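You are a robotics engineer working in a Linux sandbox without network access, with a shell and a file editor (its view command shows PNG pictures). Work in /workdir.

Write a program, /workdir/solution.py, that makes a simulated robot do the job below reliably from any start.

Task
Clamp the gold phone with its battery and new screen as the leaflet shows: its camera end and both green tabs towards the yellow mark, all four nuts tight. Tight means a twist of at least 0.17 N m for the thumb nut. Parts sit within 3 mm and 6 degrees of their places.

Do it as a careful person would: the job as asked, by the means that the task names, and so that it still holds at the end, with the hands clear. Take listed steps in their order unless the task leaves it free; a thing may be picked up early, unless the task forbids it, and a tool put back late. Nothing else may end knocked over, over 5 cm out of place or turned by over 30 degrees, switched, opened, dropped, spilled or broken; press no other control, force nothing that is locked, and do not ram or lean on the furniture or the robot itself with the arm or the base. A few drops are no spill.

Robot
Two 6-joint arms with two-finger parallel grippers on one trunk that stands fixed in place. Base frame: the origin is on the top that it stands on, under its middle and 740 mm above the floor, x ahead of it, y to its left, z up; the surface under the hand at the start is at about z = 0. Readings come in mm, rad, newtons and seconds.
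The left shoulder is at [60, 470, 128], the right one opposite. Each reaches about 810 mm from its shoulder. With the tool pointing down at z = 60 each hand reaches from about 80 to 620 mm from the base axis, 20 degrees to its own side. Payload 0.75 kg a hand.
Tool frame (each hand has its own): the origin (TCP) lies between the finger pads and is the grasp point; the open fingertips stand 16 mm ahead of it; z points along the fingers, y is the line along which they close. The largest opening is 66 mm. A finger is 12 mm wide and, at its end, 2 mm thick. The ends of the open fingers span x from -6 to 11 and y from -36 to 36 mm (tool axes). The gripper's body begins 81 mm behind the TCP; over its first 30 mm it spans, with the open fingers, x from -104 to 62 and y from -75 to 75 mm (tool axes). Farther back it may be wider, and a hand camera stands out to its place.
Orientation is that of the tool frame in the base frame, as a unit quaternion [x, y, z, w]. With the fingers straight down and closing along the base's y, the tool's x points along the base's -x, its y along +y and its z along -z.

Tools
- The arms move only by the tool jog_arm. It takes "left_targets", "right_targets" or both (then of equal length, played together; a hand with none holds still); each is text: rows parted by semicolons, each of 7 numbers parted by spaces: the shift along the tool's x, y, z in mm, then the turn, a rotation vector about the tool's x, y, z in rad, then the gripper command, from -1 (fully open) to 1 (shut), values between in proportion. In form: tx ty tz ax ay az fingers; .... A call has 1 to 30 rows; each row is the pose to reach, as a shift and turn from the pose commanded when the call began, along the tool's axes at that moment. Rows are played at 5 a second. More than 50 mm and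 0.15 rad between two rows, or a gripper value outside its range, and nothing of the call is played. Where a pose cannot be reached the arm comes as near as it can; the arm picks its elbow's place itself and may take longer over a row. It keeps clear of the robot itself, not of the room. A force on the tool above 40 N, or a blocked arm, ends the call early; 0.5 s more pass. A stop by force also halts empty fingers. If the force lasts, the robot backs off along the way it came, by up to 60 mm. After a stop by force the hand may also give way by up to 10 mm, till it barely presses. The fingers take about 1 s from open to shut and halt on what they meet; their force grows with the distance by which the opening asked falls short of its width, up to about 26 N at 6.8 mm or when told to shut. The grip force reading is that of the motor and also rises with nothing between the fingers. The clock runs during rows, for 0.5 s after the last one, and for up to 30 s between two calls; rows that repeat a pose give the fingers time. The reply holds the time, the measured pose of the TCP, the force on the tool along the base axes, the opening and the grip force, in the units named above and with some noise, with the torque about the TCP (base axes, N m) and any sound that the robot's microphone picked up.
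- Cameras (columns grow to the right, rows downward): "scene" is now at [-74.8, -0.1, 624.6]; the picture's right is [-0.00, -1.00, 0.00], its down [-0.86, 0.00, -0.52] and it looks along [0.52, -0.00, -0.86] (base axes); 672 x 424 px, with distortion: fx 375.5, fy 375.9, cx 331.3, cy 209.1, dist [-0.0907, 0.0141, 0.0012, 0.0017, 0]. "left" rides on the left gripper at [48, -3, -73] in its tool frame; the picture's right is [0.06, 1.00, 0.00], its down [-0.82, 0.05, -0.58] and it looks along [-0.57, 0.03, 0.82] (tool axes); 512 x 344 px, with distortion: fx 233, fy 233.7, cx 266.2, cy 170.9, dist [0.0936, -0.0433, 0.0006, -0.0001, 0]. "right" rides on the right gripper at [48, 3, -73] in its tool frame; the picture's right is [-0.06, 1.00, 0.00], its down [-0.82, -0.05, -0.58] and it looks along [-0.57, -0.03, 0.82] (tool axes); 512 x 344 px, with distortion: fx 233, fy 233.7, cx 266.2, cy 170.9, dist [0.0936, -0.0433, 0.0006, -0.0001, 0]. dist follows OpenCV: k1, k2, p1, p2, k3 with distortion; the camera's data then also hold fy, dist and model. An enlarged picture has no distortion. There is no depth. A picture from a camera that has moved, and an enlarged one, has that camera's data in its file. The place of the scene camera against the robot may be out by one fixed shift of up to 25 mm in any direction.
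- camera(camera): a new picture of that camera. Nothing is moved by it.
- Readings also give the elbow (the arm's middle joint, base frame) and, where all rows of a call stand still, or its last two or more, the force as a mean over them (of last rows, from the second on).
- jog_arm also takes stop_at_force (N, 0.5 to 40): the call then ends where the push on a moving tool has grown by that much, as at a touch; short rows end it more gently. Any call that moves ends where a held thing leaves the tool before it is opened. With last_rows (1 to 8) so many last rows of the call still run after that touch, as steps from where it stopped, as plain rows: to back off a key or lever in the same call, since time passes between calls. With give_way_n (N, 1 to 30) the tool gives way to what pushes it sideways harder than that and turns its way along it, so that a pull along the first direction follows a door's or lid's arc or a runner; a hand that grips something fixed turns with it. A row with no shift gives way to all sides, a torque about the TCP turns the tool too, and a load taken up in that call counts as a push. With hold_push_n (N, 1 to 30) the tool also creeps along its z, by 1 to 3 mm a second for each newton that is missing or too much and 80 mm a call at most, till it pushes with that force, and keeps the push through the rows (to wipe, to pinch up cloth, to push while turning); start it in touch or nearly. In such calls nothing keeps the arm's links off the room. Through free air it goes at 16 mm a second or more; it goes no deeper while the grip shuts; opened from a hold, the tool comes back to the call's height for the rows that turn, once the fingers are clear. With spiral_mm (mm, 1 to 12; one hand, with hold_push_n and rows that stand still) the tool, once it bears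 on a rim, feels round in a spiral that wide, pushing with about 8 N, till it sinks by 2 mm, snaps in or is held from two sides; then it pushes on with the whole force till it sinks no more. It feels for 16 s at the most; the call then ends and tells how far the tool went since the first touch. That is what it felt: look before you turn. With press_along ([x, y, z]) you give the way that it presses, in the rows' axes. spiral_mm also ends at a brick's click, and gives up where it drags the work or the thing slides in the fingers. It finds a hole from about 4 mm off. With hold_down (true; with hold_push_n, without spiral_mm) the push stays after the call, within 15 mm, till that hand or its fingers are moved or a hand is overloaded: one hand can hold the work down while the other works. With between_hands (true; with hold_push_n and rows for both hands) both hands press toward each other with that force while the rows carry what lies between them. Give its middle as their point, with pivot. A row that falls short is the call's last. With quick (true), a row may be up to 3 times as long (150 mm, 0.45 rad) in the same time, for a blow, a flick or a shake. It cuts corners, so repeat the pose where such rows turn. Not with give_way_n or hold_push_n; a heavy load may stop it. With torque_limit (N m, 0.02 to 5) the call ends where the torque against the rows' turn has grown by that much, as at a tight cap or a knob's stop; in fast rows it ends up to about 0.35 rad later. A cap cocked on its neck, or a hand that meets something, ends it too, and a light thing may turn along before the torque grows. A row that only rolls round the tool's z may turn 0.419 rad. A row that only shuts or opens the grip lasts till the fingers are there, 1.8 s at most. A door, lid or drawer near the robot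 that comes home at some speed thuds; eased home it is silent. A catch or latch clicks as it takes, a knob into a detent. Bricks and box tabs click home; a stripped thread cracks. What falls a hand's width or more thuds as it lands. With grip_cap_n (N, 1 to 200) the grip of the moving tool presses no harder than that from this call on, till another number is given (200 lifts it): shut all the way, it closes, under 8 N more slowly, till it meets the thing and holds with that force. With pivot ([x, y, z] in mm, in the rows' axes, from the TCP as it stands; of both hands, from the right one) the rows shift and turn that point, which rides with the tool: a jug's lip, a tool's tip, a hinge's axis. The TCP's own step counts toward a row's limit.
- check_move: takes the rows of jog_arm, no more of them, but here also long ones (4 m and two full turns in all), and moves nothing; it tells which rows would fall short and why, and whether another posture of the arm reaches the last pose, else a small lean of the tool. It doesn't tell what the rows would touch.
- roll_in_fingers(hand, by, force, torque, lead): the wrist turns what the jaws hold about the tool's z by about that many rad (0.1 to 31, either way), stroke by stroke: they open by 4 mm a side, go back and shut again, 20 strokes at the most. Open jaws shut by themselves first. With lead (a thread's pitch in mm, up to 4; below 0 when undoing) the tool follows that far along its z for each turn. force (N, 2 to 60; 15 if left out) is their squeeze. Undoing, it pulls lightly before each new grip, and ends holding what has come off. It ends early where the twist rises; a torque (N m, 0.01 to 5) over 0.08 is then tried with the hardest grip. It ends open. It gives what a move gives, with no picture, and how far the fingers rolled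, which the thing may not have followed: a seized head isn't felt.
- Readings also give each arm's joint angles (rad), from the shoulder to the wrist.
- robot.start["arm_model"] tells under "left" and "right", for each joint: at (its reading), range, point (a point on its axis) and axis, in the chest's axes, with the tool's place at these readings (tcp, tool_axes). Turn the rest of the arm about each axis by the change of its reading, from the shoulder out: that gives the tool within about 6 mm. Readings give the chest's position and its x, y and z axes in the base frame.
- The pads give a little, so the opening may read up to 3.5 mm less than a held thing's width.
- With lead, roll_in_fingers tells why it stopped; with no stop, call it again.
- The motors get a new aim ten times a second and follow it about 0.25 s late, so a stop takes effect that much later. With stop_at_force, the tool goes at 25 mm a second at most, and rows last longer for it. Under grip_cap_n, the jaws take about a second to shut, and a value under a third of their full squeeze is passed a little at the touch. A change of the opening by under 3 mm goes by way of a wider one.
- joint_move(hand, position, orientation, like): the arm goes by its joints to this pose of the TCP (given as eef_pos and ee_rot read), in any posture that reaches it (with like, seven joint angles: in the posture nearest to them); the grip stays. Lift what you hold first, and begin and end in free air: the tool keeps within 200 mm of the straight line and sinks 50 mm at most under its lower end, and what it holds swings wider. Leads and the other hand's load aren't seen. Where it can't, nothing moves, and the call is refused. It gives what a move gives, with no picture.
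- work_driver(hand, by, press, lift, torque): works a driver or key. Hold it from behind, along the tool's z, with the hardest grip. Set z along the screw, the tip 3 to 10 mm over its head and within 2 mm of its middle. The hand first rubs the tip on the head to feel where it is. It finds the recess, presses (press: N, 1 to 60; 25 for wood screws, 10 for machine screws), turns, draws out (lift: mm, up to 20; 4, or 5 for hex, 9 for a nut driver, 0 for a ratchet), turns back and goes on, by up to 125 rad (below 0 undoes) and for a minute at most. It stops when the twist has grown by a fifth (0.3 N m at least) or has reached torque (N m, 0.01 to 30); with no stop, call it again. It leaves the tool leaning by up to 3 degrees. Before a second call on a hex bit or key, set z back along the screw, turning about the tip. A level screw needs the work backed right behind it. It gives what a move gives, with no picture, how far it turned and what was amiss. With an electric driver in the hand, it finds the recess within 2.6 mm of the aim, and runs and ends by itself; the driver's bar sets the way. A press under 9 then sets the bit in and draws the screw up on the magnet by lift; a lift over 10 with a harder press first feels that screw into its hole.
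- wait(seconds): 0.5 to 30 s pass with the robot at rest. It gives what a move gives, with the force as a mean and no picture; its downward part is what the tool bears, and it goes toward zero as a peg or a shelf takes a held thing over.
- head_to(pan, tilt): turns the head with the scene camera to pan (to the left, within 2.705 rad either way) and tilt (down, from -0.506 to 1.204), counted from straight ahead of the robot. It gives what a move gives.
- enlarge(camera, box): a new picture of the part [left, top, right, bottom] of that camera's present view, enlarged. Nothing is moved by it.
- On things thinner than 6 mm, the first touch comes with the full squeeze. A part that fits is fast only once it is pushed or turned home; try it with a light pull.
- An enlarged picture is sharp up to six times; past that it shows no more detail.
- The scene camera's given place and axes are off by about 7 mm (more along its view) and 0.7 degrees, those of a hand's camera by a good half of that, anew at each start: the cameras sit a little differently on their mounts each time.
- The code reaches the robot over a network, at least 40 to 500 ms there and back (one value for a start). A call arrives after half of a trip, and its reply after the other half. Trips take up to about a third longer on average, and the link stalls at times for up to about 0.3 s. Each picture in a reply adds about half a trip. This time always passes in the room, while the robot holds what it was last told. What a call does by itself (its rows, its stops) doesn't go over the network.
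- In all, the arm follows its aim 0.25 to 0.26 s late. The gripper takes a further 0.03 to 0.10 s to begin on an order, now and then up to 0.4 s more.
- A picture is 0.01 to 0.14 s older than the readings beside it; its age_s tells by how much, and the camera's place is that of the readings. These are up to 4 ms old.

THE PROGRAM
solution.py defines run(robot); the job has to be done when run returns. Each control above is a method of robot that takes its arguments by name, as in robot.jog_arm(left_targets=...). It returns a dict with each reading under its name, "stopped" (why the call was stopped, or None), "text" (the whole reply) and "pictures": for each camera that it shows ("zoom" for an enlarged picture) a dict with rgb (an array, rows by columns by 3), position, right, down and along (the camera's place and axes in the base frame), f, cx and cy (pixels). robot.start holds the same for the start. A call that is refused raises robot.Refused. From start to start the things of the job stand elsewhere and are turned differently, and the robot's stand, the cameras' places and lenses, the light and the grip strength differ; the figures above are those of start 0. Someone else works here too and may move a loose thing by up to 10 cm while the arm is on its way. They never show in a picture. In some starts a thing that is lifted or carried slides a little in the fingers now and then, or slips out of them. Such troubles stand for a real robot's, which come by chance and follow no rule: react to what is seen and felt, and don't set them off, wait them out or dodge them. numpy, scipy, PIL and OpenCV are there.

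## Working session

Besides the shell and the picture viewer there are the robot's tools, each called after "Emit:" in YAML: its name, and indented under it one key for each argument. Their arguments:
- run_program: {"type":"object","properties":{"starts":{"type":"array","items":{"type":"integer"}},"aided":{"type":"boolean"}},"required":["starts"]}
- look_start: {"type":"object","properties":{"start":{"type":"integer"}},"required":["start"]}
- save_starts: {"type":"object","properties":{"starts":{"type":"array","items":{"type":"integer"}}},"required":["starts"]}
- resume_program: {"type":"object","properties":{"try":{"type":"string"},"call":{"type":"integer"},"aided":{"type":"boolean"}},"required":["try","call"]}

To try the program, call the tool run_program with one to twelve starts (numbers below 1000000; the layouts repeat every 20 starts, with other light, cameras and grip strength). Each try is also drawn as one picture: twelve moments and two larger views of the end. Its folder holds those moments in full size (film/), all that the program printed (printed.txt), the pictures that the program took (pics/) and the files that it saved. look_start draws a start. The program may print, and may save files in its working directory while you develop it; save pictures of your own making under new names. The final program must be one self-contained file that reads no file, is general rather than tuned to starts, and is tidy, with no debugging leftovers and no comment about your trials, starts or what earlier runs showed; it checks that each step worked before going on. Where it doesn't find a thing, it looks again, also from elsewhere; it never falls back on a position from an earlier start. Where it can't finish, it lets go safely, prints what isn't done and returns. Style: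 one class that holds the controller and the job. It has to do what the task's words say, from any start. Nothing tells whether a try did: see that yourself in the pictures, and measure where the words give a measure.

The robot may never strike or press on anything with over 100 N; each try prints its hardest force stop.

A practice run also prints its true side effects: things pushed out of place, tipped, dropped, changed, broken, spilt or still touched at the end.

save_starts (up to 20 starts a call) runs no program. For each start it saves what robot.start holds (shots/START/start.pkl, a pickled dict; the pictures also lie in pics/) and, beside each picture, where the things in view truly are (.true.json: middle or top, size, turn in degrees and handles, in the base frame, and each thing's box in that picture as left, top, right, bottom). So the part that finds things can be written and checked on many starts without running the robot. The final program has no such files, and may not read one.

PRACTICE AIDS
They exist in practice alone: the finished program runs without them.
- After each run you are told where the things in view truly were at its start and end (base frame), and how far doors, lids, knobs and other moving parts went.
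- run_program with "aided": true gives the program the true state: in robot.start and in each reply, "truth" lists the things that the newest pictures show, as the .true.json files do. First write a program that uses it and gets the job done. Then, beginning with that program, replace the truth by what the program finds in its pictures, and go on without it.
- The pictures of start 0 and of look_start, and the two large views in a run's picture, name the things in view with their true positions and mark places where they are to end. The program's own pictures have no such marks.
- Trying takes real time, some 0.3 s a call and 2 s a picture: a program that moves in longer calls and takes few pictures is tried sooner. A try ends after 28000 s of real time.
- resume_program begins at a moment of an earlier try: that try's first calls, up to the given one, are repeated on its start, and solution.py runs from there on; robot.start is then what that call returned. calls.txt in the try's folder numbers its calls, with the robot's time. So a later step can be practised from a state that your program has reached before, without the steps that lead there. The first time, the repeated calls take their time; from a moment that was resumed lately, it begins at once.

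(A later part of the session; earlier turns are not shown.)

```bash
cd /workdir && cat src/c_parts.py src/wrap.py src/exp7.py src/exp11.py; cat dev.py
```

```text
# ---------------------------------------------------------------- the parts
# A part's frame has its origin under its middle, with z up as it sits in the clamp.

HALF_TURN, FLIP = rot_z(np.pi), rot_y(np.pi)
EITHER_WAY = [np.eye(3), HALF_TURN, FLIP, FLIP @ HALF_TURN]
PAD = np.array([3.0, 0.0, TIP])
ANY_LEAN = (0, 15, 30, 45, 60, 75, 90, 135)
BAY = -12.0


def grips(width, middle, extent, tips, leans=ANY_LEAN[:7], turn=np.eye(3), cost=0.0, pad=PAD):
    """Ways to take a part across its y axis (after the turn). The pads meet a face with this middle and
    extent; tips: how far above the face's lower edge the fingertips end, the best first."""
    result = []
    for lean, side, (rank, tip) in product(sorted({*leans, *(-lean for lean in leans)}), (0, np.pi), enumerate(tips)):
        tool = rot_y(lean * DEG) @ pointing_down(side)
        place = middle + tool[:, 2] * (abs(tool[:, 2]) @ extent - tip)
        result.append(Record(pose=pose(turn=turn) @ pose(place, tool) @ pose(-np.array(pad)), width=width,
                             cost=cost + 0.5 * rank))
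    return result


def make_kind(lumps, edges, tubes=(), spots=(), spins=(np.eye(3),), stances=(np.eye(3),), twin=HALF_TURN,
              patch=None, riser=0.0, **more):
    """spins: the turns that leave it the same; twin: one that nearly does; stances: the ways it can stand;
    colour: that of a patch of this half size, as colour_features gives it; force: how hard to grip it;
    riser: the height of the block that it is likely to lie on."""
    shape = make_shape(lumps, edges, tubes, spots, stances=stances, riser=riser, **more)
    shape.twin, *shape.spins = (pose(shape.middle, turn) @ pose(-shape.middle) for turn in (twin, *spins))
    shape.radius = np.linalg.norm(shape.points - shape.middle, axis=1).max()
    shape.patch, shape.round = np.array(patch or np.ptp(shape.points, axis=0)[:2] / 2), len(spins) > 4
    return shape


def corner_stop():
    def outline(leg):
        return np.array([(0.1, 0.1), (24.9, 0.1), (24.9, leg), (leg, leg), (leg, 24.9), (0.1, 24.9)]) - 12.5

    holes = ((6.8, -6.8), (-6.8, 6.8))
    edges = rim(outline(9.15), 28, 1, 1.5) + rim(outline(11), 0, -1, 1.5) + uprights(outline(11), 0, 24.2, 1.5)
    edges += line((12.5, -1.5, 24.2), (-1.5, -1.5, 24.2), (0, 1, 0), (0, 0.85, 0.5), 1.5)
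    edges += line((-1.5, 12.5, 24.2), (-1.5, -1.5, 24.2), (1, 0, 0), (0.85, 0, 0.5), 1.5)
    edges += [row for hole in holes for row in rim(circle(2.7, hole, 10), 0, -1, polarity=-1, flat=True)]
    leg = np.vstack([block((-12.5, 12.5), (-12.5, -1.5), (0, 24.2)), block((-12.5, 12.5), (-12.5, -3.5), [28])])
    return make_kind([leg, leg[:, [1, 0, 2]]], edges, spots=[((*hole, 0), (-7, -7, 0), -1, DARK) for hole in holes],
                     stances=[np.eye(3), rot_x(90 * DEG), rot_y(-90 * DEG), FLIP], colour=(0, 0, 0.35), force=20,
                     twin=rot(unit(np.array([1, 1, 0])) * np.pi),
                     grips=grips(25, (-7, 0, 14), (5.5, 0, 14), (7, 11, 14), ANY_LEAN)
                     + grips(25, (-7, 0, 14), (5.5, 0, 14), (7, 11, 14), ANY_LEAN, rot_z(90 * DEG)))


def slab(half, height, corner, tips, details=(), lumps=(), **more):
    outline = rectangle(half[0] - 0.1, half[1] - 0.25, corner)
    edges = rim(outline, height - 0.5, 1, 3) + rim(outline, 0.5, -1, 3) + list(details)
    extent, more["grips"] = (0, 0, height / 2), more.get("grips", [])
    for share, cost in ((0, 0), (-0.3, 2.5), (0.3, 2.5), (-0.65, 5), (0.65, 5)):
        more["grips"] += grips(2 * half[0], (share * half[1], 0, height / 2), extent, tips, ANY_LEAN[:3],
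                               rot_z(90 * DEG), cost, (0.5, 0, TIP))
    return make_kind(lumps or [prism(outline, 0, height)], edges, **more)


def pattern(outline, z, polarity=0):
    return rim(outline, z, 1, 3, polarity, True)


def phone():
    marks = pattern(rectangle(23.5, 37.45, 0, (0, BAY)), 8) + pattern(rectangle(25.9, 15.4, 0, (0, 43.4)), 8, -1)
    lumps = [block((-28.9, 28.9), ys, (0, top)) for ys, top in (((-61.7, 61.7), 3), ((-61.7, BAY - 37.5), 8),
                                                                ((BAY + 37.5, 61.7), 8))]
    lumps += [block((23.5 * side, 28.9 * side), (-61.7, 61.7), (0, 8)) for side in (1, -1)]
    return slab((29, 62), 8, 3, (1.5, 4), marks, lumps, colour=(0.17, -0.35, -0.2), force=20, riser=RISER,
                spots=[((x, y, 8), (x, -55, 8), 1, GREEN) for x in (-23.5, 23.5) for y in (31, 44)])


def cross_bar():
    holes = [row for y in (52, -52) for z, up in ((10, 1), (0, -1))
             for row in rim(circle(3.6, (0, y), 12), z, up, flat=True)]
    along = [grip for x in (-40, -18, 0, 18, 40)
             for grip in grips(20, (x, 0, 5), (0, 0, 5), (2, 4), ANY_LEAN[:4], rot_z(90 * DEG), (x / 28) ** 2)]
    return slab((10, 63), 10, 0, (), holes, spins=EITHER_WAY, stances=[np.eye(3), rot_y(90 * DEG)], grips=along,
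                colour=(-0.46, 0.52, -0.65), force=20)


def pressure_plate():
    knob = rim(circle(8.85), 26.8, 1) + pattern(circle(8.85), 8, -1)
    lumps = [prism(rectangle(28.9, 61.75, 5.5), 0, 8), post(9, 8, 27.5)]
    by_knob = [grip for turn in turns(12)[:6] for grip in grips(18, (0, 0, 18), (0, 0, 10), (3,), (0, 15), turn)]
    return slab((29, 62), 8, 5.5, (), knob, lumps, tubes=[(0, 0, 8.85, 8, 27.5)], spins=[np.eye(3), HALF_TURN],
                grips=by_knob, colour=(0, 0, -1.2), patch=(10, 10), force=200)


def ring():
    edges = rim(circle(9, count=36), 9.4, 1) + rim(circle(9, count=36), 0.6, -1)
    edges += rim(circle(3.45, count=16), 9.3, 1, flat=True) + rim(circle(3.45, count=16), 0.7, -1, flat=True)
    return make_kind([post(9, 0, 10)], edges, [(0, 0, 9, 0, 10)], spins=turns(24) + [turn @ FLIP for turn in turns(24)],
                     stances=[np.eye(3), rot_x(90 * DEG)], colour=(0.47, -0.75, -0.3), force=20,
                     grips=grips(18, (0, 0, 5), (0, 0, 5), (1.5, 3.5)))


def thumb_nut():
    edges = rim(circle(12, count=36), 13.7, 1) + rim(circle(12, count=36), 4.7, -1) + rim(circle(6.7), 0.7, -1)
    edges += rim(circle(3.2, count=16), 13.7, 1, flat=True) + rim(circle(4.1, count=16), 0.7, -1, flat=True)
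    return make_kind([post(12, 4.7, 14), post(6.7, 0, 4.7)], edges, [(0, 0, 12, 4.7, 13.7)], spins=turns(24),
                     stances=[np.eye(3), rot_x(90 * DEG), FLIP], colour=(0.22, -0.85, -0.5), force=20, twin=FLIP,
                     grips=grips(24, (0, 0, 9), (0, 0, 5), (0, 3), ANY_LEAN, pad=(0.5, 0, TIP)))


KINDS = {
    "corner stop": corner_stop(),
    "silicone mat": slab((29, 62), 5, 5.8, (-1, 1.2), spins=EITHER_WAY, colour=(0.92, -0.2, -0.47), force=10,
                         riser=RISER),
    "gold phone": phone(),
    "battery": slab((22, 36), 5, 2, (0, 1.2), colour=(-0.28, 0.55, -0.55), force=12, riser=RISER,
                    spots=[((0, 31.5, 5), (0, -33, 5), 1, GREEN)]),
    "new screen": slab((29, 62), 3, 5.8, (-2.5, -0.7, 0.7), pattern(rectangle(24.6, 47, 0, (0, -1.1)), 3, -1),
                       colour=(0, 0, -1.15), patch=(25, 47), force=12, riser=RISER,
                       spots=[((-17.5, 53.5, 3), (17.5, -54, 3), 1, GREEN)]),
    "foam pad": slab((29, 62), 8, 5.8, (1.5, 3.5), spins=EITHER_WAY, colour=(-0.6, -0.42, -0.29), force=6,
                     riser=RISER),
    "pressure plate": pressure_plate(),
    "cross bar": cross_bar(),
    "buffer ring": ring(),
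    "thumb nut": thumb_nut(),
}


def make_steps():
    """The leaflet's steps: a part, its seat on the clamp, how far above that it must fit in, how low the
    fingertips can follow it and how far above its seat it comes to rest on a thread."""
    steps = [("corner stop", pose((27.8 * u, 60.7 * v, PLATE_TOP), turn), PIN_TOP)
             for (u, v), turn in zip(QUARTERS, turns(4))]
    steps += [("silicone mat", pose((0, 0, 20)), 48), ("gold phone", pose((0, 0, 25)), 48),
              ("battery", pose((0, BAY, 28)), 33), ("new screen", pose((0, 0, 33)), 48),
              ("foam pad", pose((0, 0, 36)), 48), ("pressure plate", pose((0, 0, 44)), 48)]
    steps += [("cross bar", pose((0, y, COLLAR_TOP), rot_z(90 * DEG)), STUD_TOP) for y in (-30, 30)]
    steps += [("buffer ring", pose((*stud, COLLAR_TOP + 10)), STUD_TOP) for stud in STUDS]
    steps += [("thumb nut", pose((*STUDS[k], COLLAR_TOP + 20)), STUD_TOP) for k in (0, 2, 1, 3)]
    floors = {"silicone mat": 26, "gold phone": 26, "battery": 33.6, "new screen": 33.6, "foam pad": 36.6}
    return [Record(kind=kind, seat=seat, entry=top - seat[2, 3], floor=floors.get(kind, seat[2, 3] + 0.5),
                   lead_in=6 * (kind == "thumb nut")) for kind, seat, top in steps]


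STEPS = make_steps()
STARTED, IN_PLACE, TIGHT = range(3)
TIPS = [np.eye(3)] + [turn(a * DEG) for turn in (rot_x, rot_y) for a in (15, -15)]


def standing(shape, place, turn):
    """The pose of a part, turned this way, that touches the ground with its middle over the place."""
    T = pose(turn=turn) @ pose(-shape.middle)
    return pose(place - UP * apply(T, shape.points)[:, 2].min()) @ T



# ======== dev wrapper
import pickle, time, traceback, base64, zlib
np.set_printoptions(precision=2, suppress=True, linewidth=250)
T00=time.time(); import os
DEV=open('dev.txt','w')
class Logged:
    def __init__(s, robot):
        s.r=robot; s.start=robot.start; s.Refused=robot.Refused; s.f=open('log.pkl','wb'); s.n=0; s.put(('start',{},robot.start))
    def put(s,e):
        r={k:v for k,v in e[2].items() if k!='pictures'}; r['pictures']={k:{a:b for a,b in p.items() if a!='rgb'} for k,p in e[2].get('pictures',{}).items()}
        pickle.dump((e[0],e[1],r),s.f); s.f.flush()
    def __getattr__(s,name):
        def f(**k):
            try: r=getattr(s.r,name)(**k)
            except s.Refused as e:
                s.n+=1; s.put((name,k,{'refused':str(e)})); note(None,'REFUSED',name,e); raise
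            s.n+=1; s.put((name,k,r))
            if r.get('stopped'): note(None,'STOPPED',s.n,r['stopped'])
            return r
        return f
def note(j,*a):
    print(*([f"[{j.robot.n} {j.reading['time_s']:.0f}s {(time.time()-T00)/60:.1f}m]"] if j else []),*[round(float(x),2) if isinstance(x,(float,np.floating)) else x for x in a],file=DEV,flush=True)
def dv(a,b,axes=np.eye(3)): d=deviation(a,b,axes); return np.r_[d[:3],np.degrees(d[3:])].round(1)
def after(name,fn,before=lambda *a,**k:None):
    old=getattr(ClampJob,name)
    def new(j,*a,**k):
        b=before(j,*a,**k)
        try: r=old(j,*a,**k)
        except Setback as e:
            if not getattr(e,'told',0): e.told=1; note(j,'SETBACK in',name,e)
            raise
        fn(j,b,r,*a,**k); return r
    setattr(ClampJob,name,new)
def dump(j):
    d={k:v for k,v in vars(j).items() if k not in('robot','reading','scene','parts','hold','furniture','board','ruled_out')}
    d['parts']=[dict(vars(p),shape=None,step=[s is p.step for s in STEPS].index(True) if p.step else None) for p in j.parts]
    d['hold']=j.hold and dict(vars(j.hold),part=[p is j.hold.part for p in j.parts].index(True))
    d['scene']={k:v for k,v in vars(j.scene).items() if k in('camera','size','centre','focal','distortion')}; d['furniture']=j.furniture[:1]; d['board']=j.board
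    return d
def restore(j,d):
    d=dict(d); d['parts']=[Record(**dict(p,shape=KINDS[p['kind']],step=None if p['step'] is None else STEPS[p['step']])) for p in d['parts']]
    d['hold']=d['hold'] and Record(**dict(d['hold'],part=d['parts'][d['hold']['part']])); d['scene']=Record(**d['scene'])
    d['furniture']=d['furniture']+[body(s,d['origin']) for s in TRUNK]; vars(j).update(d)
STATES=open('states.pkl','wb'); FITS=open('fits.pkl','wb')
def keep(j,*a): j.scene and pickle.dump((j.robot.n,dump(j)),STATES); STATES.flush()
def lean(T): return round(float(np.degrees(np.arccos(-T[2,2]))))
def fitnote(j,T0,fit,hand,part,doubt,slack,axes=np.eye(3),**k):
    note(j,'  sight',part.kind,'score',fit.score,'n',round(fit.count),dv(T0,fit.pose,axes)); sc=hand=='scene'; pickle.dump((j.robot.n,part.kind,T0,fit.pose,j.scene.camera if sc else j.tool(hand)@j.mount[hand],pose((0,0,-900)) if sc else j.tool(hand),9 if sc else j.reading[hand+'_finger_gap'],bool(j.hold),fit.score),FITS); FITS.flush()
after('nudge',lambda j,b,r,p:note(j,'NUDGE',p.kind,r,p.pose[:3,3],p.pose[:3,2]),keep)
after('plan',lambda j,b,m,step:m and note(j,'PLAN',[s is step for s in STEPS].index(True),step.kind,m.hand,'cost',m.cost,'at',apply(inverse(j.origin),m.part.pose[:3,3]).round(),'tilt',180-lean(m.part.pose),'lean',lean(m.part.pose@m.take.spin@m.grip.pose),lean(m.grip.pose),'seat' if m.goal is None else apply(inverse(j.origin),m.goal[:3,3]).round()),keep)
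after('sight',fitnote,lambda j,h,p,*a,**k:p.pose)
after('sight_clamp',lambda j,b,r,h:note(j,'  clamp',dv(np.eye(4),j.clamp)))
after('settle',lambda j,b,r,h,T,*a:note(j,'  settle',r,j.robot.n-b,'miss',j.miss(h,T),'trim',j.trim),lambda j,*a:j.robot.n)
after('feed',lambda j,b,r,*a:note(j,'  sink',bool(r)))
after('standing_off',lambda j,b,r,h,seat:note(j,'  off',r[0],r[1],'F',j.reading[h+'_wrist_force']))
after('sway_down',lambda j,b,r,h,T,*rad:note(j,'  wiggle' if len(rad)>1 else '  sway miss',j.miss(h,T)))
after('identify',lambda j,b,r,c,sh,*a:note(j,'  ident',c,[k for k in KINDS if KINDS[k] is sh][0],apply(inverse(j.origin),apply(r[0].pose,sh.middle)).round(),'up',r[0].pose[2,2],'merit',r[0].merit))
def tq(j,h): return round(float(j.reading[h+'_torque']@forward(h,j.joints(h))[:3,2]),2)
after('roll',lambda j,b,r,h,a,**k:a>0 and note(j,'STROKE' if a>1 else '  turn',h,abs(j.joints(h)[5]-b),'tq',tq(j,h),'gap',j.reading[h+'_finger_gap'],r or '',j.reading['text'][-90:] if 'sound' in j.reading['text'] else ''),lambda j,h,*a,**k:j.joints(h)[5])
after('sight_nut',lambda j,b,r,h,n:note(j,'  nut height',r))
after('tighten',lambda j,b,r,n:note(j,'TIGHT',n.stage),keep)
after('run_down',lambda j,b,r,n:note(j,'TIGHT run',n.stage),keep)
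class Cap(BaseException): pass
CAP=9999
def capped(j,*a):
    if j.reading['time_s']>CAP: raise Cap()
after('advance',lambda *a:None,capped)
after('set_fingers',lambda j,b,r,h,o,**k:note(j,'  fingers',o,'gap',j.reading[h+'_finger_gap'],'force',j.reading[h+'_gripper_force']))
after('survey',lambda j,b,r:note(j,'SURVEY',len(j.parts)))
after('calibrate',lambda j,b,r,h:note(j,'CAL',h,r,len(j.sightings),np.degrees(j.offsets[h]),dv(CAMERA_MOUNT[h],j.mount[h]),inverse(j.origin)[:3,3]))
for _n in ('pick','seat','set_down','insert','advance','let_go'): after(_n,lambda *a,**k:None)
def run(robot):
    j=ClampJob(Logged(robot))
    try: main(j)
    except Cap: print('CAP')
    except Exception: note(j,traceback.format_exc()); print('CRASH',traceback.format_exc()[-300:])
    note(j,'END'); keep(j)
def main(j): j.run()
CAP=2100
try: START=int(os.getcwd().split('start')[-1])
except ValueError: START=0
rng=np.random.default_rng(START)
TODROP={k for k in range(20) if rng.random()<(0.55 if 4<=k<=9 else 0.12 if k<4 else 0.25 if k<16 else 0.5)}
_seat=ClampJob.seat
def seat(j,move,step):
    k=[s is step for s in STEPS].index(True)
    if k in TODROP:
        TODROP.discard(k); hand=move.hand
        target=j.near(hand,raised(j.clamp@step.seat@move.leave.spin@inverse(j.hold.pose),step.entry+14))
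        if HANDS[hand=='left'] not in j.parked: j.park(HANDS[hand=='left'])
        path=j.route(hand,target,14); j.trim=np.zeros(3)
        if path:
            R=rng.uniform(0,1)**2*60
            n=next((i for i,q in enumerate(path) if np.hypot(*(j.tool(hand,q)-target)[:2,3])<=R+2),len(path)-1)
            j.lead(hand,path[:n+1],rest=False)
            j.opening[hand]=min(j.hold.width+12,66)
            note(j,'DROP',k,(j.tool(hand)@j.hold.pose)[:3,3].round())
            j.lead(hand,(path[n+1:]+path[-1:]*2)[:2],rest=False)
            raise Setback('dropped')
    _seat(j,move,step)
ClampJob.seat=seat
CAP=2000
def main(j):
    try:
        j.get_ready()
        for k in range(20):
            try: j.carry_out(STEPS[k],STARTED if k>15 else IN_PLACE,7)
            except Setback as e:
                note(j,'GAVE UP',e)
                if k<16: break
                j.let_go()
    except Setback as e: note(j,'GAVE UP',e)
import sys, json, glob, pickle
from PIL import Image
import os,time
os.system('cat /workdir/src/[a-h]_*.py > /workdir/tmp/final.py')
exec(compile(open('/workdir/tmp/final.py').read(),'/workdir/tmp/final.py','exec'))
np.set_printoptions(precision=2,suppress=True,linewidth=200)
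def loadpic(f):
    p=json.load(open(f[:-4]+'.json')); p['rgb']=np.array(Image.open(f).convert('RGB')); return p
def load(f):
    p=loadpic(f); return make_view(p,stated_pose(p))
def draw(v,items,s=1,reach=2,crop=None):
    im=cv2.resize(v.rgb.clip(0,255).astype(np.uint8),None,fx=s,fy=s,interpolation=cv2.INTER_CUBIC)
    for shape,T in items:
        E=visible_edges(v,shape,T)
        if len(E)==0: continue
        tg,n,w=match_edges(v,E,T,reach); px=project(v,apply(T,E[:,:3])); r=((tg-px)*n).sum(1)
        for p,ri,wi in zip(px,r,w): cv2.circle(im,tuple(int(round(x)) for x in (p+.5)*s-.5),1 if s>1 else 0,(0,255,0) if abs(ri)<1 and wi>.3 else (255,0,0),-1)
    return im
def grid(ims,cols,out='tmp/a.png'):
    h=max(i.shape[0] for i in ims); w=max(i.shape[1] for i in ims); rows=(len(ims)+cols-1)//cols
    m=np.zeros((h*rows,w*cols,3),np.uint8)
    for k,i in enumerate(ims): m[k//cols*h:k//cols*h+i.shape[0],k%cols*w:k%cols*w+i.shape[1]]=i
    Image.fromarray(m).save(out)
def geofit(maker,G,data,keys,reaches=(5,4,3,2.5,2,2)):
    from scipy.spatial import cKDTree
    G=dict(G)
    for reach in reaches:
        A=np.eye(len(keys))*1.0; B=np.zeros(len(keys))
        for d in data:
            kw=d[3] if len(d)>3 else {}
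            sh=maker(**G,**kw); shp=[maker(**dict(G,**{k:G[k]+1e-3}),**kw) for k in keys]
            v=d[0]; T=d[1]=fit_shape([v],sh,d[1],(reach,reach),d[2]).pose
            E=visible_edges(v,sh,T); tg,n,w=match_edges(v,E,T,reach); px=project(v,apply(T,E[:,:3])); r=((tg-px)*n).sum(1); W=w/(1+(r/(.4*reach))**2)**2
            Jg=[]
            for s in shp:
                E2=visible_edges(v,s,T); dd,i=cKDTree(E2[:,:6]).query(E[:,:6])
                Jg.append(np.where(dd<.01,((project(v,apply(T,E2[i,:3]))-px)*n).sum(1)*1e3,0))
            Jg=np.array(Jg).T
            J=np.stack([((project(v,apply(displaced(T,u*1e-3),E[:,:3]))-px)*n).sum(1)*1e3 for u in np.eye(6)],1)
            Jg=Jg-J@np.linalg.solve((J.T*W)@J+np.diag(1/np.square(d[2])),(J.T*W)@Jg)
            A+=(Jg.T*W)@Jg; B+=(Jg.T*W)@r
        for k,dx in zip(keys,np.linalg.solve(A,B)): G[k]+=dx
    print({k:round(float(G[k]),2) for k in keys})
    return G

def readlog(d):
    L=[]; f=open(d+'/log.pkl','rb')
    while True:
        try: L.append(pickle.load(f))
        except EOFError: break
    fs=[x for x in sorted(glob.glob(d+'/pics/*.png'),key=lambda x:int(x.split('/')[-1].split('_')[0])) if not x.split('/')[-1].startswith('000_')]; k=0
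    for n,a,r in L:
        for c,p in r.get('pictures',{}).items():
            if n=='start': p['file']=d+f'/pics/000_{c}.png'
            elif k<len(fs): p['file']=fs[k]; k+=1
    return L
def withrgb(r):
    r=dict(r); r['pictures']={c:dict(p,rgb=np.array(Image.open(p['file']).convert('RGB'))) for c,p in r.get('pictures',{}).items()}; return r
class EndOfLog(BaseException): pass
class Replay:
    class Refused(Exception): pass
    def __init__(s,d): s.L=readlog(d); s.start=withrgb(s.L[0][2]); s.n=0
    def __getattr__(s,name):
        def f(**k):
            s.n+=1
            if s.n>=len(s.L) or s.L[s.n][0]!=name: raise EndOfLog(s.n,name)
            if 'refused' in s.L[s.n][2]: raise s.Refused(s.L[s.n][2]['refused'])
            return withrgb(s.L[s.n][2])
        return f
def readall(f):
    f=open(f,'rb'); L=[]
    while True:
        try: L.append(pickle.load(f))
        except EOFError: return L
def picture(L,n): return list(withrgb(L[n][2])['pictures'].values())[0]
def showfits(d,ns,cols=3,s=1,extra=[]):
    L=readlog(d); ims=[]
    for n,kind,T0,T,cam,tool,gap,held,score in readall(d+'/fits.pkl'):
        if n in ns:
            v=make_view(picture(L,n),cam,[body(fingers(round(gap)),tool)]); im=draw(v,[(KINDS[kind],T)]+extra,2); cv2.putText(im,f'{n} {score:.2f}',(4,24),0,.9,(255,255,0),2); ims.append(cv2.resize(im,None,fx=s/2,fy=s/2,interpolation=cv2.INTER_AREA))
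    grid(ims,cols)
def startkey(n): return tuple(pickle.load(open(f'shots/{n}/start.pkl','rb'))['right_eef_pos'])
def restore(j,d):
    d=dict(d); d['parts']=[Record(**dict(p,shape=KINDS[p['kind']],step=None if p['step'] is None else STEPS[p['step']])) for p in d['parts']]
    d['hold']=d['hold'] and Record(**dict(d['hold'],part=d['parts'][d['hold']['part']])); d['scene']=Record(**d['scene'])
    d['furniture']=d['furniture']+[body(s,d['origin']) for s in TRUNK]; vars(j).update(d)
def job(d,n=None,L=None):
    L=L or readlog(d); S=readall(d+'/states.pkl'); s=[s for s in S if n is None or s[0]<=n][-1]
    j=ClampJob(Record(start=withrgb(L[0][2]))); restore(j,s[1]); j.reading=[r for _,_,r in L[:(n or s[0])+1] if 'left_eef_pos' in r][-1]; return j
def deg(x): return (np.array(x)*[1,1,1,57.3,57.3,57.3]).round(2)
def closefits(d,ns,L=None,s=3,half=75):
    L=L or readlog(d); ims=[]
    for n,kind,T0,T,cam,tool,gap,held,score in readall(d+'/fits.pkl'):
        if n in ns:
            v=make_view(picture(L,n),cam,[body(fingers(round(gap)),tool)]); im=draw(v,[(KINDS[kind],T)],s)
            c=(project(v,apply(T,KINDS[kind].middle))*s).astype(int).clip(half*s,np.array(im.shape[1::-1])-half*s); im=im[c[1]-half*s:c[1]+half*s,c[0]-half*s:c[0]+half*s].copy()
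            cv2.putText(im,f'{d[-2:]} {n} {score:.2f}',(4,24),0,.7,(255,255,0),2); ims.append(im)
    return ims
```

```bash
cd /workdir && cat src/a_core.py src/b_shapes.py
```

```text
"""Assemble the screen clamp round the gold phone, step by step as its leaflet shows.

Lengths are in mm and angles in rad. Poses are 4x4 matrices in the work frame: its origin is on
the table under the middle of the clamp, y points to the yellow mark and z up. Things are located
by fitting their edges to pictures; the same fits on the clamp calibrate the arms.
"""
from contextlib import suppress
from functools import lru_cache, partial
from itertools import product
from types import SimpleNamespace as Record

import cv2
import numpy as np
from scipy.optimize import least_squares
from scipy.spatial import ConvexHull
from scipy.spatial.transform import Rotation

# ---------------------------------------------------------------- poses

DEG = np.pi / 180
UP = np.array([0.0, 0.0, 1.0])


def rot_x(a):
    c, s = np.cos(a), np.sin(a)
    return np.array([[1, 0, 0], [0, c, -s], [0, s, c]])


def rot_y(a):
    c, s = np.cos(a), np.sin(a)
    return np.array([[c, 0, s], [0, 1, 0], [-s, 0, c]])


def rot_z(a):
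    c, s = np.cos(a), np.sin(a)
    return np.array([[c, -s, 0], [s, c, 0], [0, 0, 1]])


def rot(vector):
    return Rotation.from_rotvec(vector).as_matrix()


def rotvec(matrix):
    return Rotation.from_matrix(matrix).as_rotvec()


def pose(place=(0, 0, 0), turn=np.eye(3)):
    result = np.eye(4)
    result[:3, :3], result[:3, 3] = turn, place
    return result


def inverse(T):
    return pose(-T[:3, :3].T @ T[:3, 3], T[:3, :3].T)


def apply(T, points):
    return np.asarray(points, float) @ T[:3, :3].T + T[:3, 3]


def twist(x):
    return pose(x[:3], rot(x[3:]))


def untwist(T):
    return np.r_[T[:3, 3], rotvec(T[:3, :3])]


def deviation(T, other, axes=np.eye(3)):
    """The shift and turn from one pose to the other, along and about these axes."""
    return np.r_[(other[:3, 3] - T[:3, 3]) @ axes, rotvec(other[:3, :3] @ T[:3, :3].T) @ axes]


def displaced(T, change, axes=np.eye(3)):
    return pose(T[:3, 3] + axes @ change[:3], rot(axes @ change[3:]) @ T[:3, :3])


def raised(T, height):
    return pose((0, 0, height)) @ T


def backed(T, height):
    """A tool pose drawn back upward, but not along the line on which its fingers close."""
    return pose(height * unit(UP - T[:3, 1] * T[2, 1])) @ T


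def flattened(T):
    return pose(T[:3, 3] * (1, 1, 0), rot_z(np.arctan2(T[1, 0], T[0, 0])))


def unit(vector):
    return vector / (np.linalg.norm(vector, axis=-1, keepdims=True) + 1e-12)


def angle_between(a, b):
    return np.arccos(np.clip(unit(a) @ unit(b), -1, 1))


def swing(a, b):
    """The smallest rotation that takes direction a to direction b."""
    return rot(unit(np.cross(a, b)) * angle_between(a, b))


def pointing_down(yaw=0.0, lean=0.0):
    """A tool orientation, leaning about the line along which the fingers close."""
    return rot_z(yaw) @ rot_y(lean + np.pi)


def turns(count):
    return [rot_z(2 * np.pi * k / count) for k in range(count)]


# ---------------------------------------------------------------- the arms

HANDS = ("left", "right")
SIDE = {"left": -1, "right": 1}
SHOULDER = {"left": np.array([60.0, 470.0, 128.0]), "right": np.array([60.0, -470.0, 128.0])}
UPPER_ARM, FOREARM, HAND_LENGTH = np.array([59.55, 0.0, 300.0]), 300.0, 199.8
ELBOW_STRAIGHT = np.arctan2(UPPER_ARM[0], UPPER_ARM[2])
JOINT_LOW = np.array([-2.9, -1.7, ELBOW_STRAIGHT + 0.13, -2.0, 0.25, -2.9])
JOINT_HIGH = np.array([2.9, 1.15, 2.95, 2.0, 2.12, 2.9])
TIP, MAX_GAP = 16.0, 66.0
CAMERA_MOUNT = {"left": pose((47.7, -2.9, -73.0), rot((-0.4905, -0.4615, 1.4596))),
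                "right": pose((47.7, 2.8, -73.8), rot((-0.4692, -0.4980, 1.5743)))}


def forward(hand, q):
    """The tool's pose in the base frame at these joint angles."""
    s = SIDE[hand]
    upper = rot_z(s * q[0]) @ rot_y(q[1])
    fore = upper @ rot_y(q[2])
    tool = fore @ rot_z(s * q[3]) @ rot_y(q[4]) @ rot_z(s * q[5])
    return pose(SHOULDER[hand] + upper @ UPPER_ARM + fore[:, 2] * FOREARM + tool[:, 2] * HAND_LENGTH, tool)


def solve_joints(hand, T):
    """Joint angles with the elbow up for a tool pose in the base frame; None if out of reach."""
    s = SIDE[hand]
    wrist = T[:3, 3] - T[:3, 2] * HAND_LENGTH - SHOULDER[hand]
    upper = np.linalg.norm(UPPER_ARM)
    cosine = (wrist @ wrist - upper ** 2 - FOREARM ** 2) / (2 * upper * FOREARM)
    if abs(cosine) > 1:
        return None
    bend, heading = np.arccos(cosine), np.arctan2(wrist[1], wrist[0])
    shoulder = (np.arctan2(np.hypot(*wrist[:2]), wrist[2]) - ELBOW_STRAIGHT
                - np.arctan2(FOREARM * np.sin(bend), upper + FOREARM * cosine))
    elbow = bend + ELBOW_STRAIGHT
    M = (rot_z(heading) @ rot_y(shoulder + elbow)).T @ T[:3, :3]
    return np.array([s * heading, shoulder, elbow, s * np.arctan2(M[1, 2], M[0, 2]),
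                     np.arccos(np.clip(M[2, 2], -1, 1)), s * np.arctan2(M[2, 1], -M[2, 0])])


def within_reach(hand, T, reach=598.0):
    """The pose, drawn level towards the shoulder as far as it takes to reach it."""
    wrist = T[:3, 3] - T[:3, 2] * HAND_LENGTH - SHOULDER[hand]
    excess = np.hypot(*wrist[:2]) - np.sqrt(max(reach ** 2 - wrist[2] ** 2, 0))
    return pose(-max(excess, 0) * unit(wrist * (1, 1, 0))) @ T


def sag_and_play(q):
    """How far each joint sags under the arm's weight, and how far it trails a command that moves."""
    pitch = q[1] + q[2]
    elbow = 3.67 * np.sin(pitch) + 0.8 * (np.sin(pitch) * np.cos(q[4]) + np.cos(pitch) * np.sin(q[4]) * np.cos(q[3]))
    shoulder = elbow + 6.78 * np.sin(q[1] + ELBOW_STRAIGHT)
    return (np.array([0, 2.55 * shoulder, 2.8 * elbow, 0, 0, 0]) * 1e-3,
            np.array([6, 3 + 1.3 * abs(shoulder), 9.5, 4, 3, 7]) * 1e-3)


# ---------------------------------------------------------------- shapes
# An edge sample is a row: point, tangent, the normals of its two faces (the second one points
# out of the outline) and its polarity (1: brighter inside the outline, -1: darker, 0: either).
# A solid is convex: rows of face normal and offset, negative inside.

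def rectangle(a, b, radius=0.0, centre=(0, 0)):
    steps = np.linspace(0, 1, 4) if radius else [0]
    return np.array([(sx * (a - radius) + radius * np.cos((k + t) * np.pi / 2),
                      sy * (b - radius) + radius * np.sin((k + t) * np.pi / 2))
                     for k, (sx, sy) in enumerate(((1, 1), (-1, 1), (-1, -1), (1, -1)))
                     for t in steps]) + centre


def circle(radius, centre=(0, 0), count=24):
    t = np.arange(count) * 2 * np.pi / count
    return radius / np.cos(np.pi / count) * np.c_[np.cos(t), np.sin(t)] + centre


def line(a, b, face, outward, step, polarity=0):
    a, b = np.array(a, float), np.array(b, float)
    count = max(1, round(np.linalg.norm(b - a) / step))
    return [[*(a + (b - a) * (i + 0.5) / count), *unit(b - a), *face, *outward, polarity]
            for i in range(count)]


def rim(outline, z, up, step=np.inf, polarity=0, flat=False):
    """Edge samples round a level outline: a face's border or, if flat, a pattern on a face."""
    rows = []
    for a, b in zip(outline, np.roll(outline, -1, 0)):
        outward = unit(np.array([b[1] - a[1], a[0] - b[0], 0.0])) * (0.05 if flat else 1)
        rows += line((*a, z), (*b, z), (0, 0, up), outward, step, polarity)
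    return rows


def uprights(outline, z0, z1, step):
    rows = []
    for before, corner, after in zip(np.roll(outline, 1, 0), outline, np.roll(outline, -1, 0)):
        faces = [unit(np.array([d[1], -d[0], 0.0])) for d in (corner - before, after - corner)]
        rows += line((*corner, z0), (*corner, z1), *faces, step)
    return rows


def prism(outline, z0, z1):
    return np.array([(*p, z) for p in outline for z in (z0, z1)])


def post(radius, z0, z1, centre=(0, 0)):
    return prism(circle(radius * 0.97, centre, 10), z0, z1)


def block(xs, ys, zs):
    return np.array(list(product(xs, ys, zs)), float)


def wire_frame(corners, step):
    """Points along the edges of a convex hull."""
    hull = ConvexHull(corners)
    points = [corners]
    for i, k in product(range(len(hull.simplices)), range(3)):
        other = hull.neighbors[i, k]
        if other > i and hull.equations[i, :3] @ hull.equations[other, :3] < 0.999:
            a, b = corners[np.delete(hull.simplices[i], k)]
            points.append(np.linspace(a, b, int(np.linalg.norm(b - a) / step) + 2)[1:-1])
    return np.vstack(points)


def make_shape(lumps, edges=(), tubes=(), spots=(), step=6, **more):
    """lumps: the corners of its convex pieces; tubes: its round walls; spots: marks that tell its
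    sides apart, each a point, a plain point on the same face, the face's way up and a colour."""
    points = np.vstack([wire_frame(lump, step) for lump in lumps])
    return Record(solids=[np.unique(ConvexHull(lump).equations.round(5), axis=0) for lump in lumps],
                  points=points, middle=(points.min(0) + points.max(0)) / 2,
                  edges=np.array(edges).reshape(-1, 13), tubes=tubes, spots=spots, **more)


def body(shape, T=np.eye(4)):
    """A shape's room when it stands at this pose."""
    points = apply(T, shape.points)
    normals = [solid[:, :3] @ T[:3, :3].T for solid in shape.solids]
    return Record(points=points, low=points.min(0), high=points.max(0),
                  solids=[np.c_[n, solid[:, 3] - n @ T[:3, 3]] for n, solid in zip(normals, shape.solids)])


def clearance(moving, others, enough):
    """The least distance between one body and the others, as far as it is less than enough."""
    least = enough
    for other in others:
        if (moving.low < other.high + least).all() and (other.low < moving.high + least).all():
            for a, b in ((moving, other), (other, moving)):
                near = a.points[((a.points > b.low - enough) & (a.points < b.high + enough)).all(1)]
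                for solid in b.solids if len(near) else ():
                    least = min(least, (near @ solid[:, :3].T + solid[:, 3]).max(1).min())
    return least


def passage(points, ways, solid, grow=0.0):
    """Where the lines from the points along the ways enter and leave a solid, in lengths of the way."""
    rate = ways @ solid[:, :3].T + 1e-9
    t = (grow - points @ solid[:, :3].T - solid[:, 3]) / rate
    return np.where(rate < 0, t, -np.inf).max(1), np.where(rate > 0, t, np.inf).min(1)


def height_above(points, bodies):
    """How far the points can sink together before one of them meets the table or a body."""
    least = points[:, 2].min()
    for other in bodies:
        if (points.min(0) < other.high)[:2].all() and (other.low < points.max(0))[:2].all():
            for solid in other.solids:
                enter, leave = passage(points, -UP, solid, -0.5)
                least = min(least, enter[enter < leave].min(initial=np.inf) - 0.5)
    return least


def finger_corner(gap, side, front, outer, height):
    return np.array([8.2 + 0.22 * height if front else -2 - 0.36 * height,
                     side * (gap / 2 + (1.75 + 0.38 * height if outer else 0.2 + 0.1 * height)), TIP - height])


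@lru_cache(None)
def fingers(gap):
    lumps, edges = [], []
    for side in (1, -1):
        corner = partial(finger_corner, gap, side)
        lumps.append(np.array([corner(*which) for which in product((0, 1), (0, 1), (0, 68))]))
        root = ((20, 52), (27, 58.5), (29, 65), (22, 97), (-28, 97), (-28, 66), (-22, 52))
        lumps.append(np.array([(x, side * (gap / 2 + y), TIP - h) for x, h in root for y in (4, 2 + 0.39 * h)]))
        edges += line(corner(1, 1, 1), corner(1, 1, 22), (1, 0, 0), (0, side, 0.38), 1, -1)
        edges += line(corner(0, 0, 1), corner(0, 0, 22), (0, -side, 0), (-1, 0, 0.36), 1, -1)
        edges += line(corner(0, 0, 0), corner(1, 0, 0), (0, -side, 0), UP, 1, -1)
    return make_shape(lumps, edges, step=4)


PALM = make_shape([block((-30, 36), (-75, 75), (-111, -72)), block((-38, 38), (-42, 42), (-230, -111)),
                   block((-106, -38), (-24, 24), (-125, -82)), block((30, 66), (-16, 16), (-100, -61))], step=12)

DARK, GREEN, YELLOW = (-0.58, -0.58, -0.58), (-0.7, 1.0, -0.3), (0.5, 0.5, -1.0)
TABLE_BLUE = (-0.27, 0.21, -0.19)
QUARTERS = ((-1, -1), (1, -1), (1, 1), (-1, 1))
RISER, PLATE_TOP, PIN_TOP, COLLAR_TOP, STUD_TOP = 8.0, 20.0, 31.9, 52.6, 82.7
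STUDS = [(52.0 * u, 30.0 * v) for u, v in QUARTERS]


def clamp_shape():
    outline = rectangle(75, 100, 8)
    lumps, tubes = [prism(outline, 8, PLATE_TOP - 0.4)], []
    edges = rim(outline, 18.8, 1, 4, -1) + rim(outline, 9.1, -1, 4, -1)
    edges += rim(rectangle(14.2, 6.2, 0, (0, 89)), PLATE_TOP, 1, 2, 1, True)
    for stud, (u, v) in zip(STUDS, QUARTERS):
        lumps += [post(7, PLATE_TOP, COLLAR_TOP, stud), post(3, COLLAR_TOP, STUD_TOP - 0.5, stud)]
        tubes += [(*stud, 7, PLATE_TOP, COLLAR_TOP), (*stud, 3, COLLAR_TOP, STUD_TOP - 1)]
        edges += rim(circle(7, stud, 14), COLLAR_TOP, 1) + rim(circle(2, stud, 8), STUD_TOP, 1)
        for pin in ((34.9 * u, 54.4 * v), (21.4 * u, 67.9 * v)):
            lumps.append(post(2.4, PLATE_TOP, PIN_TOP - 0.5, pin))
            edges += rim(circle(1.6, pin, 8), PIN_TOP, 1, polarity=1)
    return make_shape(lumps, edges, tubes, [((0, 89, PLATE_TOP), (0, -89, PLATE_TOP), 1, YELLOW)])


CLAMP = clamp_shape()
YELLOW_MARK = make_shape([prism(rectangle(16, 8, 0, (0, 89)), PLATE_TOP - 1, PLATE_TOP)])
BOARD = make_shape([prism(rectangle(144.6, 413.5), 0, 8)], rim(rectangle(144.6, 413.5), 8, 1, 10, 1), step=10)
LEAFLET_SHEET = rectangle(210.4, 150.5, 0, (0, 150.5))
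LEAFLET = make_shape([prism(LEAFLET_SHEET, -6, 0)], rim(LEAFLET_SHEET, 0, 1, 8), step=15)
TRUNK = [make_shape([post(62, 0, 20), np.vstack([post(45, 20, 60), post(25, 330, 340, (-50, 0))])], step=20)] + [
    make_shape([post(115, 0, 25, SHOULDER[hand][:2]), post(70, 25, 190, SHOULDER[hand][:2])], step=20)
    for hand in HANDS]
```

```bash
cd /workdir && cat src/d_pictures.py
```

```text
# ---------------------------------------------------------------- pictures

def make_view(picture, camera, blockers=()):
    """A picture with the pose of its camera and the bodies that may hide things in it."""
    smooth = cv2.GaussianBlur(picture["rgb"].astype(np.float32), (0, 0), 0.7)
    return Record(rgb=smooth, image=np.sqrt(smooth + 8), camera=camera, blockers=list(blockers), slopes={},
                  size=np.array(smooth.shape[1::-1]), centre=np.array([picture["cx"], picture["cy"]]),
                  focal=np.array([picture["f"], picture.get("fy", picture["f"])]),
                  distortion=np.array(picture.get("dist", np.zeros(5)), float))


def stated_pose(picture):
    axes = np.array([picture["right"], picture["down"], picture["along"]], float).T
    return pose(picture["position"], rot(rotvec(axes)))


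def project(view, points):
    """Pixels of points in the work frame; what lies behind the camera goes far outside."""
    local = apply(inverse(view.camera), points)
    depth = np.maximum(local[..., 2], 1.0)
    x, y = local[..., 0] / depth, local[..., 1] / depth
    k1, k2, p1, p2 = view.distortion[:4]
    r2 = np.minimum(x * x + y * y, 2.2)
    gain = 1 + k1 * r2 + k2 * r2 * r2
    pixels = np.stack([x * gain + 2 * p1 * x * y + p2 * (r2 + 2 * x * x),
                       y * gain + p1 * (r2 + 2 * y * y) + 2 * p2 * x * y], -1) * view.focal + view.centre
    return np.where(local[..., 2:] > 10, pixels, -1e4)


def ray_hit(view, pixel, height):
    """Where the ray of a pixel meets a level plane (lens distortion left out)."""
    ray = view.camera[:3, :3] @ np.r_[(pixel - view.centre) / view.focal, 1]
    return view.camera[:3, 3] + ray * (height - view.camera[2, 3]) / ray[2]


def magnification(view, point):
    """Pixels to a millimetre at this point."""
    return view.focal[0] / max(apply(inverse(view.camera), point)[2], 20)


def inside(view, pixels, border=3):
    return ((pixels > border) & (pixels < view.size - 1 - border)).all(-1)


def sample(image, pixels):
    pixels = pixels.astype(np.float32)
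    return cv2.remap(image, pixels[..., 0], pixels[..., 1], cv2.INTER_LINEAR, borderMode=cv2.BORDER_REPLICATE)


def hidden(points, eye, bodies, grow):
    """Which points have one of the bodies, grown by so much, between them and the eye."""
    result = np.zeros(len(points), bool)
    middle = points.sum(0) / max(len(points), 1)
    way, spread = unit(eye - middle), np.linalg.norm(points - middle, axis=1).max(initial=0)
    for other in bodies:
        offset = (other.low + other.high) / 2 - middle
        apart = np.linalg.norm(offset - way * max(offset @ way, 0)) - np.linalg.norm(other.high - other.low) / 2
        for solid in other.solids if apart < spread + 1 else ():
            enter, leave = passage(points, eye - points, solid, grow)
            result |= np.maximum(enter, 0) < np.minimum(leave, 1)
    return result


def in_sight(view, shape, T, points):
    """Which of these points of a shape the view shows."""
    eye, placed = view.camera[:3, 3], apply(T, points)
    own = Record(solids=shape.solids, low=shape.points.min(0), high=shape.points.max(0))
    return (inside(view, project(view, placed)) & ~hidden(points, apply(inverse(T), eye), [own], -0.5)
            & ~hidden(placed, eye, view.blockers, 0.7))


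def visible_edges(view, shape, T):
    """The shape's edge samples that the view shows, with its round walls' outlines added."""
    eye = apply(inverse(T), view.camera[:3, 3])
    edges = shape.edges
    toward = unit(eye - edges[:, :3])
    facing = np.maximum((toward * edges[:, 6:9]).sum(1), (toward * edges[:, 9:12]).sum(1))
    edges = [edges[facing > 0.1]]
    for x, y, radius, z0, z1 in shape.tubes:
        dx, dy = eye[:2] - (x, y)
        for side in (1, -1) if np.hypot(dx, dy) > 1.5 * radius else ():
            normal = rot_z(np.arctan2(dy, dx) + side * np.arccos(radius / np.hypot(dx, dy)))[:, 0]
            foot = radius * normal + (x, y, 0)
            edges.append(line(foot + UP * (z0 + 1), foot + UP * (z1 - 1), normal, normal, 2))
    edges = np.vstack(edges)
    return edges[in_sight(view, shape, T, edges[:, :3])]


def outline_normals(view, edges, T):
    pixels = project(view, apply(T, edges[:, :3]))
    along = unit(project(view, apply(T, edges[:, :3] + 0.3 * edges[:, 3:6])) - pixels)
    outward = project(view, apply(T, edges[:, :3] + 0.3 * edges[:, 9:12])) - pixels
    normals = np.c_[along[:, 1], -along[:, 0]]
    return pixels, normals * np.where((outward * normals).sum(1) < 0, -1, 1)[:, None]


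def edge_strength(change, polarity):
    return np.where(polarity * change.sum(-1) > 0, 0, np.linalg.norm(change, axis=-1))


def match_edges(view, edges, T, reach):
    """For each sample the nearest clear edge within reach pixels: its place, normal and weight."""
    pixels, normals = outline_normals(view, edges, T)
    steps = np.arange(-reach - 1.5, reach + 1.6, 0.5)
    across = pixels[:, None] + steps[None, :, None] * normals[:, None]
    along = (normals[:, ::-1] * (1, -1))[:, None]
    profile = np.mean([sample(view.image, across + k * along) for k in (-1.5, -0.5, 0.5, 1.5)], axis=0)
    strength, steps = edge_strength(profile[:, 2:] - profile[:, :-2], edges[:, 12:]), steps[1:-1]
    middle = strength[:, 1:-1]
    peaks = (middle >= strength[:, 2:]) & (middle > strength[:, :-2])
    merit = peaks * np.minimum(middle, 1.2) * np.exp(-0.75 * (steps[1:-1] / reach) ** 2)
    best, rows = merit.argmax(1) + 1, np.arange(len(edges))
    a, b, c = (strength[rows, best + k] for k in (-1, 0, 1))
    offset = steps[best] + np.clip(0.25 * (a - c) / np.minimum(a - 2 * b + c, -1e-6), -0.5, 0.5)
    weight = np.clip((b - 0.12) / 0.25, 0, 1) * (merit.max(1) > 0)
    return pixels + offset[:, None] * normals, normals, weight


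def spot_evidence(view, shape, T):
    """From 1 if the shape's marks show where this pose has them to -1 if they don't; 0 if unseen."""
    votes = []
    for mark, plain, up, colour in shape.spots:
        points = np.array([mark, plain], float)
        facing = up * unit(apply(inverse(T), view.camera[:3, 3]) - mark)[2] > 0.2
        if facing and in_sight(view, shape, T, points).all():
            patch = apply(T, points[:, None] + block((-1.2, 0, 1.2), (-1.2, 0, 1.2), [0]))
            marked, unmarked = (sample(view.image, project(view, patch)) @ colour).max(1)
            votes.append(np.clip(marked - unmarked - 1, -1, 1))
    return np.mean(votes or 0)


def fit_shape(views, shape, T, reaches, slack, prior=None, axes=np.eye(3)):
    """Refine a pose on the pictures' edges, sought within these reaches (pixels) in turn. slack:
    how far it may lie from the prior, along and about the axes. The score is the share of edges found."""
    prior = T if prior is None else prior
    stiffness = np.diag(1 / np.square(slack))
    for reach in reaches:
        seen = [(view, visible_edges(view, shape, T)) for view in views]
        seen = [(view, edges) for view, edges in seen if len(edges) >= 12]
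        if not seen:
            return Record(pose=T, score=0.0, merit=0.0, count=0.0, information=stiffness)
        matches = [match_edges(view, edges, T, reach) for view, edges in seen]
        targets, normals, weight = (np.concatenate(column) for column in zip(*matches))
        for _ in range(3):
            trials = [T] + [displaced(T, nudge * 1e-3, axes) for nudge in np.eye(6)]
            pixels = np.hstack([project(view, np.array([apply(trial, edges[:, :3]) for trial in trials]))
                                for view, edges in seen])
            miss = ((targets - pixels[0]) * normals).sum(1)
            jacobian = ((pixels[1:] - pixels[0]) * normals).sum(2).T / 1e-3
            trusted = 0.3 * jacobian.T * weight / (1 + (miss / (0.35 * reach)) ** 2) ** 2
            step = np.linalg.solve(trusted @ jacobian + stiffness,
                                   trusted @ miss + stiffness @ deviation(T, prior, axes))
            T = displaced(T, step, axes)
    found = weight * np.exp(-((miss - jacobian @ step) / (0.5 * reaches[-1])) ** 2)
    return Record(pose=T, score=found.mean(), count=found.sum(), information=trusted @ jacobian,
                  merit=found.mean() + 0.2 * spot_evidence(views[0], shape, T))


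def search_shape(view, shape, poses, radius, blur, keep):
    """Slide each trial pose over the picture by up to radius pixels; return the best few."""
    if blur not in view.slopes:
        soft = cv2.GaussianBlur(view.image, (0, 0), blur) * (blur / 8)
        view.slopes[blur] = [cv2.Sobel(soft, -1, *order) for order in ((1, 0), (0, 1))]
    grid = np.linspace(-radius, radius, 2 * int(radius / blur / 1.2) + 3)
    shifts = np.array([shift for shift in product(grid, grid) if np.hypot(*shift) <= radius * 1.1])
    results = []
    for T in poses:
        edges = visible_edges(view, shape, T)
        if len(edges) < 12:
            continue
        edges = edges[np.linspace(0, len(edges) - 1, min(len(edges), 110)).astype(int)]
        pixels, normals = outline_normals(view, edges, T)
        slid = pixels + shifts[:, None]
        change = sum(sample(slope, slid) * normals[:, [k]] for k, slope in enumerate(view.slopes[blur]))
        merit = (np.tanh(edge_strength(change, edges[:, 12]) / 0.9) * inside(view, slid)).mean(1)
        anchor = apply(T, edges[:, :3].mean(0))
        pixel = project(view, anchor)
        move = ray_hit(view, pixel + shifts[merit.argmax()], anchor[2]) - ray_hit(view, pixel, anchor[2])
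        results.append((merit.max(), pose(move) @ T))
    return [T for _, T in sorted(results, key=lambda result: -result[0])[:keep]]


def polish(view, shape, best, reaches, slack, axes):
    """Fit again from beside, before and behind, since a fit can lock on to a neighbouring edge."""
    size = 7 / magnification(view, apply(best.pose, shape.middle))
    depth = unit(apply(best.pose, shape.middle) - view.camera[:3, 3]) * min(2 * max(slack[:3]), 3 * size)
    nudges = [np.zeros(3), depth, -depth] + [turn[:, 0] * size for turn in turns(4)]
    while best.score < 0.85:
        again = max((fit_shape([view], shape, pose(nudge) @ best.pose, reaches, slack, best.pose, axes)
                     for nudge in nudges), key=lambda fit: fit.merit)
        if again.merit < best.merit + 0.02:
            break
        best = again
    return best


def locate(view, shape, poses, radius, blur, slack, keep=4, axes=np.eye(3)):
    """The best fit that a search from these trial poses leads to."""
    reaches = [reach for reach in (12, 8, 5, 3) if reach <= 3 * blur] + [2, 2]
    best = Record(pose=poses[0], score=0.0, merit=0.0, count=0.0)
    for T in search_shape(view, shape, poses, radius, blur, keep):
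        best = max(best, fit_shape([view], shape, T, reaches, slack, axes=axes), key=lambda fit: fit.merit)
    while True:
        again = fit_shape([view], shape, best.pose, reaches[:1] + reaches, slack, axes=axes)
        if again.merit < best.merit + 0.02:
            return best
        best = again


def refit(view, shape, T, doubt, slack, axes=np.eye(3), either_way=False):
    """Fit a part that may lie so many mm from this pose and, if either_way, may lie the other way round."""
    scale = magnification(view, apply(T, shape.middle))
    reaches = (max(3 * scale // 2, 4), 4, 3, 2, 2)
    axis = axes[:, np.argmax(slack[3:])] * max(slack[3:])
    trials = [displaced(T, np.r_[axes[:, 2] * slack[2] * depth, axis * k])
              for depth, k in product((0, -1.6, 1.6), np.linspace(-1.5, 1.5, 7))]
    fit = fit_shape([view], shape, T, reaches, slack, axes=axes)
    found = locate(view, shape, trials, doubt * scale, max(2, scale), slack, 6, axes)
    fit = polish(view, shape, found if found.score > fit.score + 0.04 else fit, reaches[1:], slack, axes)
    if either_way and fit.merit < 0.9:
        twin = refit(view, shape, fit.pose @ shape.twin, 4, slack, axes)
        return twin if twin.merit > fit.merit + (0.04 if shape.round else 0.12) else fit
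    return fit


def peaks(response, places, spacing, count):
    """The places of a map's highest values, with the values, at least spacing apart."""
    response, result = response.copy(), []
    for _ in range(count):
        best = np.unravel_index(response.argmax(), response.shape)
        result.append((places[best], response[best]))
        response[np.linalg.norm(places - places[best], axis=-1) < spacing] = -np.inf
    return result


def colour_features(rgb, grey):
    """Red against green, blue against green and brightness, as logarithms against this grey."""
    red, green, blue = np.moveaxis(np.log((rgb + 10) / (grey + 10)), -1, 0)
    return np.stack([red - green, blue - green, (red + green + blue) / 3], -1)


def likeness(features, colour):
    """From 0 to 1: how much more the pixels look like this colour than like the board, table or clamp."""
    own, *others = (np.square((features - c) / (0.14, 0.16, 0.22)).sum(-1)
                    for c in (colour, (0, 0, 0), TABLE_BLUE, (0, 0.07, -0.56)))
    return (np.exp(-own / 10) * (1 + np.tanh((np.min(others, axis=0) - own) / 2)) / 2).astype(np.float32)


def silhouettes(view, bodies):
    mask = np.zeros(view.rgb.shape[:2], np.uint8)
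    for other in bodies:
        pixels = project(view, other.points)
        pixels = pixels[pixels[:, 0] > -1e4]
        if len(pixels):
            cv2.fillConvexPoly(mask, cv2.convexHull(pixels.round().astype(np.int32)), 1)
    return mask


def colour_share(view, grey, shape, T):
    """How much of a part's patch of colour shows within its outline in the picture."""
    mask = silhouettes(view, [body(shape, T)]) > 0
    share = likeness(colour_features(view.rgb[mask], grey), shape.colour).sum() / max(mask.sum(), 1)
    return share * np.prod(np.ptp(shape.points, axis=0)[:2] / 2 / shape.patch) ** 0.6


def best_patch(seen, half, cell):
    """The cell and heading at which a rectangle of this half size takes in most of a map, and its border least."""
    span = np.arange(-(max(half) + 24) // cell, (max(half) + 24) // cell + 1) * cell
    options = []
    for heading in np.arange(0, np.pi, 10 * DEG) if max(half) > 30 else [0]:
        offset = abs(level_grid(span, span, 0) @ rot_z(heading))[..., :2]
        outside, weight = (offset - half).max(-1), 1 - 0.1 * np.square(offset / half).sum(-1)
        response = cv2.filter2D(seen, -1, np.float32(weight * (outside < 2) - 0.5 * ((outside > 4) & (outside < 13))))
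        options.append((response.max(), np.unravel_index(response.argmax(), seen.shape), heading))
    return max(options)[1:]


def level_grid(xs, ys, z):
    return np.stack(np.meshgrid(xs, ys, [z]), -1)[:, :, 0].astype(float)
```

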